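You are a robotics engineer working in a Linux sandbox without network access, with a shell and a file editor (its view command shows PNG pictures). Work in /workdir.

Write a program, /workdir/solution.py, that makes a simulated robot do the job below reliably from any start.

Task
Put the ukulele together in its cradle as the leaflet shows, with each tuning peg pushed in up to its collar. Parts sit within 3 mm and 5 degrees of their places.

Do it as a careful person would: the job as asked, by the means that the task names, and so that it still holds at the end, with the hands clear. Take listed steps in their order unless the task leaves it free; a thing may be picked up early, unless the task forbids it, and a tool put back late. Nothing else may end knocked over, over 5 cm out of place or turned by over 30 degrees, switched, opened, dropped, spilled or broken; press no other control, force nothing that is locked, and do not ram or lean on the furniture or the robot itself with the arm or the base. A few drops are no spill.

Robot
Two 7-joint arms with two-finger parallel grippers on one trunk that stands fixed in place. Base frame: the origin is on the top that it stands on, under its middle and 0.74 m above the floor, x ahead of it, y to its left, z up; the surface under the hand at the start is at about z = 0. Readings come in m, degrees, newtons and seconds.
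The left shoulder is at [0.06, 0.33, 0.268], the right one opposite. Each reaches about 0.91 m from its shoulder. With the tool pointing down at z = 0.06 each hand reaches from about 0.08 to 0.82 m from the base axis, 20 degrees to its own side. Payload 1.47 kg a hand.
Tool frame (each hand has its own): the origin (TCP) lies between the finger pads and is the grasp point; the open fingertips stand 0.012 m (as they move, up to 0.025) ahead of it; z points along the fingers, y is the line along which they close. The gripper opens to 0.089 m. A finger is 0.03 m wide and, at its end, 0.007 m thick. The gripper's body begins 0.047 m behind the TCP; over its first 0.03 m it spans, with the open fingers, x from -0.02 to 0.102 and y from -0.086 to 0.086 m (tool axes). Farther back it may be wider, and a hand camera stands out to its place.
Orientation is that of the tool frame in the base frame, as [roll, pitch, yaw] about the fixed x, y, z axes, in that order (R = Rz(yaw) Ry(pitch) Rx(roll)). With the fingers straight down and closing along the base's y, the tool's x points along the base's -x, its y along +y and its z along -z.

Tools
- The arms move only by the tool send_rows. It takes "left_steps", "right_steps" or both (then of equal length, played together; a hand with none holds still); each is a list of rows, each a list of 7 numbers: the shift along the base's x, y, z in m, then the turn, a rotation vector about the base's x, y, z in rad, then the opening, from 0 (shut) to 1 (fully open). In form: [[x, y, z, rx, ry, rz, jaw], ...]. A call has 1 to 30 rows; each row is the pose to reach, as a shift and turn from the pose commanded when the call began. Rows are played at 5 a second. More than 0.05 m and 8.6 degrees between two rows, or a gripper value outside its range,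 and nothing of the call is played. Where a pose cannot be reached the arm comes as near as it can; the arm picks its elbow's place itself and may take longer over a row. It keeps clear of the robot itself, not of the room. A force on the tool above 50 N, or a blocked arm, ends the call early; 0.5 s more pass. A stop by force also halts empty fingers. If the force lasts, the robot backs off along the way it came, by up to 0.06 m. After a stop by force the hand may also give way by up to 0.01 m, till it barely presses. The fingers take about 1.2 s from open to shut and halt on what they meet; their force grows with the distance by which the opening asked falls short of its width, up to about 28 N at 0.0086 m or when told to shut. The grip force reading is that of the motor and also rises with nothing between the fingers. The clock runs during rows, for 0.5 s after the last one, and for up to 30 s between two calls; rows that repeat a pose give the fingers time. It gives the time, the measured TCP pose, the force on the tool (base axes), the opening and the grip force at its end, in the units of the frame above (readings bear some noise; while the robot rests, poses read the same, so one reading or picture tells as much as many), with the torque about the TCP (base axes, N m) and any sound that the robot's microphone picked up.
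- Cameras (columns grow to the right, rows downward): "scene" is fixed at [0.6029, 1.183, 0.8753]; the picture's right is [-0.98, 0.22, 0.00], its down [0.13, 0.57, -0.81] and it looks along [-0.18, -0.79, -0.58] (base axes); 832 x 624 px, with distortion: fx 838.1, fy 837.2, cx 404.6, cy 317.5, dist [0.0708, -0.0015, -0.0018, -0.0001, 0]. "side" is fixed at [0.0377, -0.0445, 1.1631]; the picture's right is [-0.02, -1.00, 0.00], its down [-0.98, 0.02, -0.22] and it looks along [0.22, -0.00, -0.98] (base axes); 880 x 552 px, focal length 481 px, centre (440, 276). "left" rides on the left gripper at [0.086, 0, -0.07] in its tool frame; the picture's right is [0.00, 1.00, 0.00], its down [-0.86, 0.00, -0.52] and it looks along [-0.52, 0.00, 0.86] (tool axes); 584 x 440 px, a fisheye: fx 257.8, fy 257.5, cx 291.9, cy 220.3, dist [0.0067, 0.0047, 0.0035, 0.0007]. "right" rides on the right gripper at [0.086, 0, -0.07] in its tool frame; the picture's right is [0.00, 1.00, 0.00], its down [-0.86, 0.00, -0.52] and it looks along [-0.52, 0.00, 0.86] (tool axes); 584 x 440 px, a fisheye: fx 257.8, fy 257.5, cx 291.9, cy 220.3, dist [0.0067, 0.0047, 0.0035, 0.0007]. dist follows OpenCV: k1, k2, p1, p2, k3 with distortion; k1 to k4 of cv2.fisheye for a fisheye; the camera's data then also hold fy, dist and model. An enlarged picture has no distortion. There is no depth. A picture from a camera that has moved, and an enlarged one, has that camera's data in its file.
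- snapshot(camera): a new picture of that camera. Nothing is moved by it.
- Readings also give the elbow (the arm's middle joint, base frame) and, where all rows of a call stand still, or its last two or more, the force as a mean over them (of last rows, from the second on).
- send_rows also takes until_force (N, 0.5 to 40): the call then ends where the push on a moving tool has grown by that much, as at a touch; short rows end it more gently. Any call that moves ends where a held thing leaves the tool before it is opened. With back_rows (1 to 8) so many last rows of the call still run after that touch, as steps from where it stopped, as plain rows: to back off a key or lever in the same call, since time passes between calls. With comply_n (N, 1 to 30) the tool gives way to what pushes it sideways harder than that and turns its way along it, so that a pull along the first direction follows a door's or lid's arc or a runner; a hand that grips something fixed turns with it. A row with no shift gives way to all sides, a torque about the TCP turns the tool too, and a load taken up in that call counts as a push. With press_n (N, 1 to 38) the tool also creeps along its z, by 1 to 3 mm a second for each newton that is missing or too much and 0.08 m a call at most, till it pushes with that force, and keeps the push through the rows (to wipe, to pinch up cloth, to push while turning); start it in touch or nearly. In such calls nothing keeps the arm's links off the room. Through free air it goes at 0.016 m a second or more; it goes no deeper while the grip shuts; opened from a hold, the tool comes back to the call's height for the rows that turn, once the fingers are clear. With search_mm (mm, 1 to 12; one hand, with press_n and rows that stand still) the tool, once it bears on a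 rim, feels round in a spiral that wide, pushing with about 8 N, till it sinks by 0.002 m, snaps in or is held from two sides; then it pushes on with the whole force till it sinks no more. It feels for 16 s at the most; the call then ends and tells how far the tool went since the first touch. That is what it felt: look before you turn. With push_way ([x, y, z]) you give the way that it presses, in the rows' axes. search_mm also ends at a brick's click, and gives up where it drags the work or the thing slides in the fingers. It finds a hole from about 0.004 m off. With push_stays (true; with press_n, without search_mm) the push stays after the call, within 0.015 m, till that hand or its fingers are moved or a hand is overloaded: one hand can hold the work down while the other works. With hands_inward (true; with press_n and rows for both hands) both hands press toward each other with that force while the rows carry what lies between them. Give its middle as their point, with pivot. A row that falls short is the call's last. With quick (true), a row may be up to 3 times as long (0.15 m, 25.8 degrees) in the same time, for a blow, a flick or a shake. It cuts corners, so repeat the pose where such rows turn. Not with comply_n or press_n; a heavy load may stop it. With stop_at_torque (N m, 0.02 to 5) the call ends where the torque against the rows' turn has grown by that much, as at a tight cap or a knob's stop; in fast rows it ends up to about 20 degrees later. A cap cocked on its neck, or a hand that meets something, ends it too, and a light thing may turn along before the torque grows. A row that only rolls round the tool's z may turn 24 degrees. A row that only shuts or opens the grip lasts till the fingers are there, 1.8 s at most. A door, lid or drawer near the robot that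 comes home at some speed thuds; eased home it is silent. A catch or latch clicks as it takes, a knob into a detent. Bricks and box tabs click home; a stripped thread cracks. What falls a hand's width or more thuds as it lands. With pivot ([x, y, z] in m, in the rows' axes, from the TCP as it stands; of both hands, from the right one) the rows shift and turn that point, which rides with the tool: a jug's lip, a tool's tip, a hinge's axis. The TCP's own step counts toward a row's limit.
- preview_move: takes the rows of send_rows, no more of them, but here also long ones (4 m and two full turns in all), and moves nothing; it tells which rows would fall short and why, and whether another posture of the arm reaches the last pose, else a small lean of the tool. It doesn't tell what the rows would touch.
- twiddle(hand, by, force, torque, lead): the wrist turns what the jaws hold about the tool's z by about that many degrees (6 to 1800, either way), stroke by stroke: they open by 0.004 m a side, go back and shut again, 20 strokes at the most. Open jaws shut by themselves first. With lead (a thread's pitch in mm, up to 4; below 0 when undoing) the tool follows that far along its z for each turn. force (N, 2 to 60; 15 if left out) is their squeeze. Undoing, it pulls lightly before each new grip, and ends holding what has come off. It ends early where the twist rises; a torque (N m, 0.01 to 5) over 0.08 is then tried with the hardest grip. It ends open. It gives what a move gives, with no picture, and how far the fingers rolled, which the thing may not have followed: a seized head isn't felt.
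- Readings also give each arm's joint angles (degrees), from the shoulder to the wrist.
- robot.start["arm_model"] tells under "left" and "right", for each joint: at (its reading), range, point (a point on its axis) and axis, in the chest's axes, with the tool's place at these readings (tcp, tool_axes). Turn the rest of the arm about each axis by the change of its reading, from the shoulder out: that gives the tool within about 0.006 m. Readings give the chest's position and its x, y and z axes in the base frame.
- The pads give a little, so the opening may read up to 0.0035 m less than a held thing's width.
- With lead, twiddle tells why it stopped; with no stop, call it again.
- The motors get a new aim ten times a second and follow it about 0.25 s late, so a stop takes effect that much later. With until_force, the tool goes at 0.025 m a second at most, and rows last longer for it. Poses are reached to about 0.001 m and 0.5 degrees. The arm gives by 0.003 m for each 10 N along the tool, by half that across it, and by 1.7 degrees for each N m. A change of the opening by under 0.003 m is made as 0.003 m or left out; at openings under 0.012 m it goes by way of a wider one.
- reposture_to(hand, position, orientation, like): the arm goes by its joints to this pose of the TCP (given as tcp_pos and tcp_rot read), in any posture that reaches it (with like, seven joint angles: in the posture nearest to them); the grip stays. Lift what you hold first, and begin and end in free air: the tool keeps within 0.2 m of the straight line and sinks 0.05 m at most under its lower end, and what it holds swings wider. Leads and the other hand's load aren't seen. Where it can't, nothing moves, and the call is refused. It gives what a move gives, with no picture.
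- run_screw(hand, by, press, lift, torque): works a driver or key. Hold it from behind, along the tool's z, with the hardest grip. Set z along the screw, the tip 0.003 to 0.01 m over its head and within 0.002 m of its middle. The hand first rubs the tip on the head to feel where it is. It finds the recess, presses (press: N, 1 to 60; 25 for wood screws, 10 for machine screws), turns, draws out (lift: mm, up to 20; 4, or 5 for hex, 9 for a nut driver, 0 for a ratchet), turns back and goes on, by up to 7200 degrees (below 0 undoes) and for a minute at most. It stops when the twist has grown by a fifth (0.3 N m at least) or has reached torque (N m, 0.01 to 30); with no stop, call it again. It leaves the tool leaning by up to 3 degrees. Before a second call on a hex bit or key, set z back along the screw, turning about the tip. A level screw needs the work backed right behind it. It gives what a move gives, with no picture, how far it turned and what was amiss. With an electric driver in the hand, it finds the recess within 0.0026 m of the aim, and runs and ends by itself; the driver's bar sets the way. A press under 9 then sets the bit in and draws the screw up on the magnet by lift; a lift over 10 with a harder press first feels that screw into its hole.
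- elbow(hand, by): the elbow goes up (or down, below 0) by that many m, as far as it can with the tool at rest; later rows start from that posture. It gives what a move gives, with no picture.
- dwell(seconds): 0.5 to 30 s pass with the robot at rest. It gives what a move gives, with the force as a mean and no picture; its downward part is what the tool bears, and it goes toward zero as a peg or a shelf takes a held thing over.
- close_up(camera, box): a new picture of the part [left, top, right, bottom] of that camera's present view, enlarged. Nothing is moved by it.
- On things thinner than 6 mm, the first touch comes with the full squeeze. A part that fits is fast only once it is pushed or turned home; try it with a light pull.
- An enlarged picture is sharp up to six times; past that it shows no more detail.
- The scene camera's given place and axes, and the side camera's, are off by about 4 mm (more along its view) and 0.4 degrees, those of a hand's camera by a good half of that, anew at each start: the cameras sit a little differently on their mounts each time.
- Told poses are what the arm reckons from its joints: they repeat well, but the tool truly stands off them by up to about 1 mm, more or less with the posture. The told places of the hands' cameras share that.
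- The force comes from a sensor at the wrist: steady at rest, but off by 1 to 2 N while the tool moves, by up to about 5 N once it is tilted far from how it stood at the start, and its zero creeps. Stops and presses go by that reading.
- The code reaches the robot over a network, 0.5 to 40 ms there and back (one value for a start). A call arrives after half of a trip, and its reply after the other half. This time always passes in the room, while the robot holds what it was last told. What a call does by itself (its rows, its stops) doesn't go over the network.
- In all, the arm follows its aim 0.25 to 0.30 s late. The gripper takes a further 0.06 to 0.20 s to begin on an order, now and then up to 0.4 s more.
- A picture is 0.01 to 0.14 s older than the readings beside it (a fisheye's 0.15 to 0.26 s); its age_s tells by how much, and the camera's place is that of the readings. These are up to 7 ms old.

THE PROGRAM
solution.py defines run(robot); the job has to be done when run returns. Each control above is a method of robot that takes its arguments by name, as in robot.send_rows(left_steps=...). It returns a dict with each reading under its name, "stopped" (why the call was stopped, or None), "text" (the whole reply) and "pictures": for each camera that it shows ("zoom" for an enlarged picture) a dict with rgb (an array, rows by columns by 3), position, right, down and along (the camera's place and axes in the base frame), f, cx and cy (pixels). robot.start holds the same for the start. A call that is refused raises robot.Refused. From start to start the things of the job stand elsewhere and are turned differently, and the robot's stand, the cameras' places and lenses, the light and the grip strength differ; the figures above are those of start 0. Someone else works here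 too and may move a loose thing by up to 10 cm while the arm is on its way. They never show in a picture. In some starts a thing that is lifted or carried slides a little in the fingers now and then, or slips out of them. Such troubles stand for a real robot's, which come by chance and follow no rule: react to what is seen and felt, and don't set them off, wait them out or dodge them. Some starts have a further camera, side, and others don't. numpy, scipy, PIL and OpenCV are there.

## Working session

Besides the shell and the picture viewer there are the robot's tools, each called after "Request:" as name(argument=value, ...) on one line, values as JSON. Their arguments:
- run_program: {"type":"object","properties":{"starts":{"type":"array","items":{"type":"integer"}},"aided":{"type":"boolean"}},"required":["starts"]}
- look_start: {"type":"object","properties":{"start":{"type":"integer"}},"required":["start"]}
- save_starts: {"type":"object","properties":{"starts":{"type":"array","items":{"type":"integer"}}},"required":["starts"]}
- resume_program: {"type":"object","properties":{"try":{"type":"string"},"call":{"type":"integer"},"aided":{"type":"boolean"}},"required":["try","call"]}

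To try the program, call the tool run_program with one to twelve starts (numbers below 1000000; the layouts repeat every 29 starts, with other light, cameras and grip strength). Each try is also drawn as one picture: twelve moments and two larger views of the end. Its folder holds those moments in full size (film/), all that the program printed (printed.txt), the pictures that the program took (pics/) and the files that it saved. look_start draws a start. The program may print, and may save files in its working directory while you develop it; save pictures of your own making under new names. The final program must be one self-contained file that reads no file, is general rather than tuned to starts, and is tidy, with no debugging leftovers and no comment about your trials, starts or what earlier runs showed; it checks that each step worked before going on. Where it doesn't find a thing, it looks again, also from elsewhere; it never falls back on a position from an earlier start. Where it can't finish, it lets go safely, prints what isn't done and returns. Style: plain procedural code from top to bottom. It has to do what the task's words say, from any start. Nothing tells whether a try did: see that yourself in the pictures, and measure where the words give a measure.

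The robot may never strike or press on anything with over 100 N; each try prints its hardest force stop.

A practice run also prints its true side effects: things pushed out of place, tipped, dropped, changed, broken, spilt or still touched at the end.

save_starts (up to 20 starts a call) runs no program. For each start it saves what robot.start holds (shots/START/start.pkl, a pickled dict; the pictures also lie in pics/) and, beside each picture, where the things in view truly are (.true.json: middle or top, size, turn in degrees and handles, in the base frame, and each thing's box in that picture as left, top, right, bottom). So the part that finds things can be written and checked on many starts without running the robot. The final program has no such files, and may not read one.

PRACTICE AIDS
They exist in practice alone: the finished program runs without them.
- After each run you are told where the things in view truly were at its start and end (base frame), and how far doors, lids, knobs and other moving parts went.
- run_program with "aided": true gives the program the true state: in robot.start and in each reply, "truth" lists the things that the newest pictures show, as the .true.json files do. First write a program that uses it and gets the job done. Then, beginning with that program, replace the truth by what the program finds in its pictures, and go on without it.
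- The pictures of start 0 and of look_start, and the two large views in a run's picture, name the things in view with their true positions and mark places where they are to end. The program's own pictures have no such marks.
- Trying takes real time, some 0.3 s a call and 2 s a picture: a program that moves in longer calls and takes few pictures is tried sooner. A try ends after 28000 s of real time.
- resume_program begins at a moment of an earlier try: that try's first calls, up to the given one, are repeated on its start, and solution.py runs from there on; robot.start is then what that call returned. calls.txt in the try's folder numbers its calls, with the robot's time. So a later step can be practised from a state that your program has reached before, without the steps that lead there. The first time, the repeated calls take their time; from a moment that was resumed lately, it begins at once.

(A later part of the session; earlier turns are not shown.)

```bash
cd /workdir; wc -l src/*.py; cat src/i_plan.py src/j_pick.py
```

```text
    92 src/a_base.py
    80 src/b_shape.py
   125 src/c_parts.py
    53 src/c_parts2.py
   184 src/d_fit.py
   149 src/d_look.py
    66 src/e_arm.py
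   132 src/f_room.py
   193 src/g_move.py
   144 src/h_survey.py
   230 src/i_plan.py
   216 src/j_pick.py
   232 src/k_fit.py
   175 src/m_run.py
  2071 total
# ---------------------------------------------------------------- choosing a grip

# The closing line of a pinch across a part's sides, across its ends, and across its top and bottom edges.
CLOSINGS = {"sides": np.eye(4), "ends": turn("z", 90), "edges": turn("x", 90)}
MEETING_PLACE = 0.38, 0.0, 0.2


def pinch(x, z, width, face, cover, handicap=0.0, across="sides", lean=45, aside=15):
    """A place to pinch a part (mm, degrees): the half length and half height of the faces there, the least
    share of them that the fingers must cover, and how far the fingers may lean and stand aside."""
    return Record(pose=shift_mm(x, 0, z) @ CLOSINGS[across], width=width, face=face, cover=cover,
                  handicap=handicap, across=across, lean=lean, aside=aside)


def bar_pinches(length, width):
    """A bar is best held by its sides; a pinch at one end leaves room for the other hand."""
    ends = both(19 if length < 60 else 30)
    pinches = [pinch(0, -8, width, (18, 8), 0.2)] + [pinch(x, -8, width, (9, 8), 0.3, 1.2, aside=5) for x in ends]
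    pinches += [pinch(x, -8, 16, (9, width / 2), 0.7, 0, "edges", lean=15, aside=0) for x in ends]
    return pinches + [pinch(0, -8, length, (width / 2, 8), 0.2, 1.5, "ends")] * (length < 60)


PINCHES = {
    "brace": bar_pinches(128, 10),
    "neck": [pinch(x, -5, 44.3 - 0.046 * x, (16, 5), 0.4, abs(x - 130) / 8) for x in (130, 105, 155)],
    "soundboard": [pinch(-51.65, 3.2, 62.2, (2, 3.2), 0.8, lean=0, aside=5)],
    "rosette": [pinch(0, -3, 57.8, (3, 3), 0.8, aside=5)],
    "bridge": [pinch(x, -4.5, 24, (16, 4.5), 0.3, abs(x) / 14) for x in (0, 20, -20)]
              + [pinch(0, -4.5, 72, (12, 4.5), 0.4, 1.5, "ends")],
    "saddle": bar_pinches(39, 4),
    "string guide": bar_pinches(36, 6),
    "fretboard": [pinch(x, -2.7, 40.7 - 0.048 * x, (16, 2.7), 0.5, abs(x) / 25) for x in (0, 30, -30, 60, -60)],
    "peg": [pinch(-19.5, 0, 21, (6, 4), 0.6, aside=10), pinch(-0.8, 0, 54.5, (3, 3), 0.6, 1.5, "ends", lean=90, aside=10)],
}


@functools.lru_cache(maxsize=None)
def grips_for(name):
    """All ways to hold a part: the pose of the tool in the part's frame, the width, and how poor the hold is."""
    grips = []
    for each in PINCHES[name]:
        face = np.array(corners(np.linspace(*both(each.face[0]), 13), [0], np.linspace(*both(each.face[1]), 17)))
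        leans, asides = range(-each.lean, each.lean + 1, 15), range(-each.aside, each.aside + 1, 5)
        for side, lean, aside in itertools.product((0, 180), leans, asides):
            axes = turn("z", side) @ turn("y", lean) @ POINTING_DOWN
            across, _, along = apply(inv(axes), face).T
            there = distance_to(KINDS[name].model, apply(each.pose, face * MM)) < each.width / 2 * MM
            for depth in np.linspace(along.min(), along.max(), 9)[2:] + 0.01:
                cover = np.mean(there & (np.abs(across - aside) < 15) & (along < depth))
                if cover > each.cover * there.mean():
                    tool = each.pose @ axes @ shift_mm(aside, 0, depth - fingertip(each.width))
                    cost = each.handicap + 3 * (1 - cover) + 0.006 * aside ** 2 + 0.02 * abs(aside)
                    grips.append(Record(tool=tool, width=each.width, across=each.across, cost=cost))
    return sorted(grips, key=lambda grip: grip.cost)


def obstacles_near(cell, thing, pose):
    """Points on everything that the gripper could meet as it comes down to the thing at the pose."""
    points = [apply(place, model.skin) for model, place in screens_for(cell, thing)]
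    points += [apply(arm.tool, gripper_model(round(arm.opening)).skin) for arm in cell.arms if arm.load]
    points, top = np.vstack([cell.stand.skin, *points]), apply(pose, thing.kind.hull)[:, 2].max()
    away = outside_box(thing.kind, pose, points)
    roof = points[(away < 0.05) & (points[:, 2] > top + 0.01) & (points[:, 2] < SAFE_HEIGHT)]
    under = [roof - np.outer(share * (roof[:, 2] - top), UP) for share in (0.5, 1)]
    return np.vstack([points[away < 0.03], thinned(np.vstack([points[away < 0.2], *under]), 9 * MM)])


def crowding(cell, obstacles, tool, width, spare):
    """What it costs that things are near the gripper at this pose; infinite if it would touch one."""
    gripper = gripper_model(width, spare)
    hull = apply(tool, gripper.hull)
    floor = hull[:, 2].min() / MM
    if floor < 0.6 or hull[:, 0].max() > cell.far[0] - 0.01 or hull[:, 1].min() < cell.near[1] + 0.01:
        return np.inf
    near = obstacles[np.all((obstacles > hull.min(axis=0) - 0.01) & (obstacles < hull.max(axis=0) + 0.01), axis=1)]
    clear = distance_to(gripper, apply(inv(tool), near)).min(initial=1) / MM
    return np.inf if clear < 0.6 else 0.25 * max(0, 3 - min(clear, floor)) ** 2 + 0.03 * max(0, 10 - clear)


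def clutter(cell, tool, width, spare):
    """The share of the fingers' room that no picture shows to be empty."""
    spots = corners(np.linspace(-16, 16, 7), [side * (width / 2 + spare + out) for side in both(1) for out in (2, 8)],
                    [fingertip(width) - 2])
    return np.mean(np.nan_to_num(table_shows(cell.views, apply(tool, np.array(spots) * MM))).max(axis=0) < 0.4)


def tilt_of(tool):
    return np.arccos(np.clip(-tool[2, 2], -1, 1)) / DEG


def comfort(cell, arm, tool, lead_in=np.zeros(3)):
    """The best posture, as (cost, joints), for a tool pose that is reached from above and then along the lead-in."""
    cost, joints = best_posture(cell, arm, tool)
    before = joints
    for height in np.linspace(0, max(0.08, 0.145 - tool[2, 3]), 3)[0 if lead_in.any() else 1:]:
        if cost < np.inf:
            after, (strain, before) = before, best_posture(cell, arm, shift(*height * UP - lead_in) @ tool, before)
            cost = max(cost, strain) if strain < np.inf and bend_between(before, after) < 45 else np.inf
    return cost + 4 * balks_at(cell, arm, tool) + 0.4 * np.any(np.greater(gap(arm.tool, tool), (120, 20))), joints


def rough_comfort(cell, arm, tool, known):
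    """The cost of a tool pose's best posture, remembered in known for all poses that are much the same."""
    key = arm.name, *np.round(tool[:3] * [8, 8, 8, 60]).ravel()
    if key not in known:
        known[key] = best_posture(cell, arm, tool)[0]
    return known[key]


def plan_grip(cell, thing, onward=lambda arm, grip, limit: (0, True)):
    """The cheapest way to pick the thing up, or None.

    onward(arm, grip, limit) gives the cost and the particulars of what follows, if that costs less than limit.
    """
    obstacles, known, options = obstacles_near(cell, thing, thing.pose), {}, []
    for twin, grip in itertools.product(thing.kind.twins, grips_for(thing.name)):
        tool = thing.pose @ twin @ grip.tool
        for arm in [arm for arm in cell.arms if not arm.load and tilt_of(tool) < 50]:
            cost = grip.cost + (tilt_of(tool) / 25) ** 2
            options.append((cost + rough_comfort(cell, arm, tool, known), cost, arm, grip, twin, tool))
    best = Record(cost=18, arm=None)
    for rough, cost, arm, grip, twin, tool in sorted(options, key=lambda option: option[0]):
        if rough >= best.cost:
            break
        near, spare = min((crowding(cell, obstacles, tool, grip.width, spare) + handicap, spare)
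                          for spare, handicap in ((4.5, 0), (2, 1)))
        rest, goal = onward(arm, grip, best.cost - rough - near) if rough + near < best.cost else (0, None)
        if goal:
            strain, joints = comfort(cell, arm, tool)
            cost += strain + near + rest + 2 * clutter(cell, tool, grip.width, spare) ** 0.5 * (tool[2, 3] < SAFE_HEIGHT)
            if cost < best.cost:
                best = Record(cost=cost, arm=arm, grip=grip, twin=twin, tool=tool, joints=joints,
                              jaw=grip.width + 2 * spare, goal=goal)
    return best if best.arm else None


def to_places(cell, thing, places, seated=False):
    """An onward step for plan_grip: to bring the thing to one of the places, each (handicap, pose).

    To be seated it should not be hidden by the fingers, and a peg needs room for the other hand to back it.
    """
    known, goals, nearby, backings, backed = {}, {}, {}, {}, seated and thing.name == "peg"

    def goal_at(arm, grip, pose):
        spot, tool = tuple(np.round(apply(pose, thing.kind.middle), 2)), pose @ grip.tool
        if spot not in nearby:
            nearby[spot] = obstacles_near(cell, thing, pose)
        goal = Record(cost=crowding(cell, nearby[spot], tool, grip.width, 3), pose=pose, tool=tool, seated=seated)
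        if goal.cost < np.inf:
            strain, goal.joints = comfort(cell, arm, tool, backed * 0.04 * way_in(thing))
            goal.cost += strain
        if goal.cost < np.inf and backed:
            key = arm.name, *np.round(goal.joints / 5)
            if key not in backings:
                backings[key] = stance(cell, other_arm(cell, arm), far_faces(cell, thing), goal.joints, nearby[spot])[0]
            goal.cost += 0.4 * backings[key]
        return goal

    def onward(arm, grip, limit):
        best = None
        for number, (handicap, pose) in enumerate(places):
            tilt, key = tilt_of(pose @ grip.tool), (arm.name, id(grip), number)
            cost = handicap + min((tilt / 15) ** 2, 3 + tilt / 45) + 5 * (seated and grip.across != "sides")
            if tilt < 50 and cost < limit and cost + rough_comfort(cell, arm, pose @ grip.tool, known) < limit:
                if key not in goals:
                    goals[key] = goal_at(arm, grip, pose)
                if cost + goals[key].cost < limit:
                    limit, best = cost + goals[key].cost, goals[key]
        return limit, best

    return onward


def to_other_hand(cell, thing):
    """An onward step for plan_grip: to hold out a bar that lay flat, so that the other hand can take its sides."""
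    offers = {}
    for arm in cell.arms:
        pose = shift(*MEETING_PLACE) @ turn("x", 45 * np.sign(arm.shoulder[1])) @ shift(*-thing.kind.middle)
        offers[arm.name] = to_places(cell, thing, [(-4, pose @ twin) for twin in thing.kind.twins])
    return lambda arm, grip, limit: offers[arm.name](arm, grip, limit) if grip.across == "edges" else (limit, None)


def seats_of(thing, above=0):
    return [(0, shift_mm(z=above) @ thing.host.pose @ thing.seat @ twin) for twin in thing.kind.twins]


def way_in(thing):
    return (thing.host.pose @ thing.seat)[:3, 0] if thing.name == "peg" else -UP


def seating_of(cell, thing):
    """The onward step that seats a thing, and for each arm the grip that does it best, as (cost, arm, grip)."""
    seating = Record(onward=to_places(cell, thing, seats_of(thing, thing.drop), seated=True), best=[])
    for arm in cell.arms:
        best = 14, arm, None
        for grip in grips_for(thing.name):
            rest, goal = seating.onward(arm, grip, best[0] - grip.cost - 0.3)
            best = (grip.cost + rest, arm, grip) if goal else best
        seating.best += [best] if best[2] else []
    if not seating.best:
        raise RuntimeError(f"no arm can get at the seat of the {thing.name}")
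    return seating


def free_places(cell, thing, grips):
    """Poses in which the thing would stand upright on bare table, away from all else, ready for one of the grips."""
    taken = [apply(pose, thinned(model.skin, 0.01)) for model, pose in screens_for(cell, thing)]
    taken += [apply(final_pose(part), thinned(part.kind.model.skin, 0.01)) for part in cell.parts]
    spots = cell.bare[np.all(np.round(cell.bare[:, :2] * 100) % 2 == 0, axis=1)]
    radius = thing.kind.size / 2 + 0.02
    bareness = np.sum(cdist(spots, cell.bare) < radius, axis=1) / (np.pi * (radius * 100) ** 2)
    clear = cdist(spots[:, :2], np.vstack(taken)[:, :2]).min(axis=1) - thing.kind.size / 2
    cost = 30 * np.maximum(0, 0.95 - bareness) + 100 * np.maximum(0, 0.04 - clear) + 30 * np.maximum(0, 0.16 - spots[:, 0])
    places = []
    for _, arm, _ in 2 * grips:
        best = np.argmin(cost + ((norm(spots - arm.shoulder * [1, 1, 0]) - 0.38) / 0.2) ** 2 + norm(spots - centre_of(thing)))
        for heading in range(0, 360, 30):
            pose = shift(*spots[best]) @ turn("z", heading) @ shift(*-thing.kind.middle[:2], -thing.kind.hull[:, 2].min())
            poses = [pose @ twin for twin in thing.kind.twins[:4]]
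            onward = min(rest + comfort(cell, each, pose @ grip.tool)[0] if tilt_of(pose @ grip.tool) < 50 else np.inf
                         for pose in poses for rest, each, grip in grips)
            places += [(cost[best] + onward - cheapest(grips)[0], pose) for pose in poses]
        cost[norm(spots - spots[best]) < 0.08] = np.inf
    return places


def final_pose(thing):
    return final_pose(thing.host) @ thing.seat if thing.host else thing.home


# ---------------------------------------------------------------- picking up

# Edge scores: above the one a fit is trusted at once, below the other it is worthless.
SURE, FAINT = 0.55, 0.32


def refit(guesses, views, screens):
    """The guesses as the views show them; the search is widened if the last of them fits poorly."""
    fits = [fit(guesses, views, screens, 2.5)]
    for width in 1, 3:
        rough = [rough_fit(each, views, screens, 20) for each in guesses[:-1]]
        rough.append(rough_fit(altered(guesses[-1], doubt=width * guesses[-1].doubt), views, screens, 20))
        fits.append(fit(rough, views, screens, 2.5))
        best = max(fits, key=lambda fitted: sum(each.score for each in fitted))
        if best[-1].score > SURE:
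            break
    return best


def guess_in_hand(arm):
    """The load may have slid between the fingers, or turned about the line of their pinch."""
    pinch = arm.tool @ shift_mm(z=fingertip(arm.opening) - 4)
    return guess_of(arm.load.kind.model, arm.load.pose, spread((3, 0.7, 2), (1.5, 6, 1)), pinch)


def lying_flat(kind, pose):
    """The nearest pose in which a thing lies flat on the table."""
    upmost = pose[:3, np.argmax(np.abs(pose[2, :3]))]
    spin = unit(np.cross(upmost * np.sign(upmost[2]), UP)) * np.arccos(min(1, abs(upmost[2])))
    level = nudged(pose @ shift(*kind.middle), np.r_[0, 0, 0, spin]) @ shift(*-kind.middle)
    return shift(z=-lowest(kind, level)) @ level


def lowest(kind, pose):
    return apply(pose, kind.hull)[:, 2].min()


def locate(cell, thing, views):
    """Measure a loose thing; unless the pictures speak against it, it is taken to lie flat on the table."""
    kind, screens, middle = thing.kind, screens_for(cell, thing), thing.pose @ shift(*thing.kind.middle)
    levers = np.array([np.delete(np.ptp(kind.hull, axis=0), axis).max() / 2 for axis in range(3)])
    best, = refit([guess_of(kind.model, thing.pose, spread(3, np.maximum(2.5, 3 * MM / levers / DEG)), middle)], views, screens)
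    sunk = max(0, -lowest(kind, best.pose))
    options = [(50 * sunk - best.score, altered(best, pose=shift(z=sunk) @ best.pose))]
    for lie in kind.lies if lowest(kind, best.pose) < 0.005 and thing.name != "peg" else ():
        flat = lying_flat(kind, middle @ shift(z=-lie[2, 3]) @ lie @ shift(*-kind.middle))
        flat, = refit([guess_of(kind.model, flat, spread((3, 3, 0.3), (0.05, 0.05, 4)))], views, screens)
        options.append((-0.08 - flat.score, flat))
    best = cheapest(options)[1]
    dbg("locate", thing.name, np.array([each.score for _, each in options]), pstr(best.pose), "moved", gap(thing.pose, best.pose))
    dbg_show("locate", views, thing.kind.model, best.pose, screens_for(cell, thing))
    if best.score < max(FAINT, SURE - 0.12 * misses_at(cell, thing.name, centre_of(thing))):
        miss(cell, thing, f"the {thing.name} is not where it was seen")
    thing.pose = best.pose


def hover_over(tool):
    return shift(z=0.025) @ tool @ shift(z=-0.03)


def step_aside(cell, arm, pose, posture):
    """Take the tool to where it looks down on a pose from the side that has more room."""
    options = [(1, raised(arm, pose))]
    for x, y in (0, 0.07), (0, -0.07), (-0.07, 0), (0.05, 0), (0, 0):
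        aside = raised(arm, pose @ shift(x, y, -0.03))
        cost, joints = best_posture(cell, arm, aside, posture)
        if cost < np.inf and bend_between(posture, joints) < 70:
            options.append((-min(room_aloft(cell, arm, joints)[0], 0.02), aside))
    travel(cell, arm, cheapest(options)[1], posture)


def inspect(cell, thing, plan):
    """Measure a lying thing from two places on the way to its grip."""
    arm, near = plan.arm, hover_over(plan.tool)
    park(cell, other_arm(cell, arm))
    set_jaw(cell, arm, plan.jaw)
    step_aside(cell, arm, near, plan.joints)
    views = [picture(cell, arm, apply(thing.pose, thing.kind.hull))]
    move(cell, arm, raised(arm, near))
    move(cell, arm, near)
    locate(cell, thing, views + [picture(cell, arm, apply(thing.pose, thing.kind.hull))])


def vantage(cell, point, arms):
    """A comfortable way for one of the arms to hover over a place, in the form of a plan to grip there."""
    best = Record(cost=np.inf)
    for arm, heading, lean in itertools.product(arms, range(0, 360, 30), (0, 20, -20)):
        hover = raised(arm, hover_over(looking(*point, heading, lean)))
        cost, joints = best_posture(cell, arm, hover)
        if cost + abs(lean) / 20 < best.cost and room_aloft(cell, arm, joints)[0] > 0.005:
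            tool = shift(z=-0.025) @ hover @ shift(z=0.03)
            best = Record(cost=cost + abs(lean) / 20, arm=arm, joints=joints, tool=tool, jaw=30)
    if best.cost == np.inf:
        raise RuntimeError("no arm can look there")
    return best


def backed_off(tool, distance):
    """The tool drawn back as nearly upward as is possible without its fingers brushing what lies between them."""
    return shift(*distance * unit(UP - tool[:3, 1] * tool[2, 1])) @ tool


def way_out(neck_pose, thing):
    """The shortest level shift that brings a thing out from under the neck."""
    skin, roof = apply(thing.pose, thinned(thing.kind.model.skin, 5 * MM)), apply(neck_pose, KINDS["neck"].model.skin)
    roof = thinned(roof[roof[:, 2] > skin[:, 2].max() + 0.01, :2], 4 * MM)
    shifts = [distance * MM * turn("z", heading)[:3, 0] for distance in range(0, 90, 10) for heading in range(0, 360, 45)]
    return next((each for each in shifts if cdist((skin + each)[:, :2], roof).min(initial=1) > 6 * MM), shifts[0])


def close_on(cell, thing, plan):
    """Bring the open fingers round the thing and shut them; the opening has to show that they hold it."""
    arm, width, above = plan.arm, plan.grip.width, backed_off(plan.tool, 0.022)
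    set_jaw(cell, arm, plan.jaw)
    move(cell, arm, above)
    glide(cell, arm, plan.tool, 2.5, until_force=6)
    if gap(arm.tool, plan.tool)[0] > 2:
        cell.balked.append((arm, plan.tool, (12, 10)))
        glide(cell, arm, above)
        raise RuntimeError(f"the fingers met something beside the {thing.name}")
    set_jaw(cell, arm, 0)
    send(cell, arm, np.zeros((3, 6)))
    dbg("grasped", arm.opening, width, arm.force)
    if not max(1, width - 4.5) < arm.opening < width + 2:
        set_jaw(cell, arm, plan.jaw)
        move(cell, arm, above)
        raise RuntimeError(f"the fingers missed the {thing.name}")
    slide = step_between(inv(plan.grip.tool), inv(arm.tool) @ thing.pose @ plan.twin)
    arm.load, arm.hold = thing, shift(slide[0], 0, slide[2]) @ inv(plan.grip.tool)
    arm.least_opening = max(arm.opening - 6, arm.opening / 2)
    arm.goal, arm.put_back = plan.goal, Record(pose=thing.pose @ plan.twin, tool=plan.tool, joints=plan.joints)


def grasp(cell, thing, plan):
    """Take the thing from the table or the other hand and lift it a little; a picture has to show it held as planned."""
    arm, giver, neck = plan.arm, other_arm(cell, plan.arm), cell.parts[-1].host
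    close_on(cell, thing, plan)
    if giver.load:
        arm.put_back = plan.goal
        release(cell, giver)
        move(cell, giver, giver.tool @ shift(z=-0.08))
        park(cell, giver)
    if neck.fitted and way_out(neck.pose, thing).any():
        move(cell, arm, shift(*way_out(neck.pose, thing) + 0.003 * UP) @ arm.tool, 3)
    move(cell, arm, shift(z=0.03) @ arm.tool, 6)
    views = [picture(cell, arm, apply(thing.pose, thing.kind.hull))]
    held, = refit([guess_in_hand(arm)], views, ())
    dbg("held", held.score, step_between(arm.hold, inv(arm.tool) @ held.pose) / spread(1, 1))
    dbg_show("held", views, held.model, held.pose, [])
    if held.score > FAINT:
        arm.hold = inv(arm.tool) @ held.pose
    if plan.goal.seated and (held.score < FAINT or gap(thing.pose, held.pose)[1] > 10):
        cell.balked.append((arm, plan.tool, (12, 10)))
        raise RuntimeError(f"the {thing.name} does not sit in the fingers as it should")


def release(cell, arm):
    """Open the fingers a little and draw them up."""
    arm.load = None
    set_jaw(cell, arm, max(arm.opening + 7, 13))
    move(cell, arm, backed_off(arm.tool, 0.02) @ shift(z=-0.02), 8)


def set_down(cell, arm, place):
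    """Stand the load at a place on the table, and let go; if it has tipped in the fingers, the table rights it."""
    tool = place.pose @ inv(arm.hold)
    tool = tool if max(gap(tool, place.tool)) < 6 else place.tool
    hanging = max(0, lowest(arm.load.kind, place.pose) - lowest(arm.load.kind, tool @ arm.hold))
    travel(cell, arm, shift(z=0.02 + hanging) @ tool, place.joints)
    glide(cell, arm, shift(z=-0.003) @ tool, 1, until_force=3 + 3 * (hanging > 0.002))
    release(cell, arm)


def choose_grip(cell, thing, seating, aside):
    """A grip that takes the thing to its seat, or to a free place if it is to go aside or is far better gripped there,
    or to the other hand if that is much easier still."""
    plan, best = None if aside else plan_grip(cell, thing, seating.onward), cheapest(seating.best)[0]
    cost = plan.cost if plan else np.inf
    if cost > best + 4:
        detour = plan_grip(cell, thing, to_places(cell, thing, free_places(cell, thing, seating.best)))
        if detour and detour.cost + max(2.5, best - 1) < cost:
            plan, cost = detour, detour.cost + max(2.5, best - 1)
    if cost > 14 and any(each.across == "edges" for each in PINCHES[thing.name]) and not any(arm.load for arm in cell.arms):
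        handing = plan_grip(cell, thing, to_other_hand(cell, thing))
        plan = handing if handing and handing.cost + 6 < cost else plan
    dbg("plan", thing.name, *([plan.arm.name, plan.goal.seated or plan.grip.across, plan.cost, plan.grip.cost, plan.grip.width, plan.jaw, pstr(plan.grip.tool), plan.joints.round()] if plan else []))
    return plan


def hand_over(cell, giver, seating):
    """Pass a bar to the other hand, in a grip that can stand it upright."""
    thing = giver.load
    travel(cell, giver, giver.goal.pose @ inv(giver.hold), giver.goal.joints)
    plan = choose_grip(cell, thing, seating, aside=True)
    if not plan:
        balk(cell, giver, giver.tool, f"cannot pass the {thing.name} on")
    travel(cell, plan.arm, backed_off(plan.tool, 0.1), plan.joints)
    grasp(cell, thing, plan)
    return plan


def pick_up(cell, thing, seating, aside=False):
    """Look closely at the thing, and take it as soon as the best grip is the one that the hand hovers over."""
    looked = None
    for _ in range(4):
        plan = choose_grip(cell, thing, seating, aside)
        if looked and not plan:
            break
        if looked and plan.arm is looked.arm and max(np.divide(gap(plan.tool, looked.tool), (40, 20))) < 1:
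            grasp(cell, thing, plan)
            return hand_over(cell, plan.arm, seating) if plan.grip.across == "edges" else plan
        looked = plan or vantage(cell, centre_of(thing), cell.arms)
        inspect(cell, thing, looked)
    raise RuntimeError(f"there is no grip on the {thing.name}")
```

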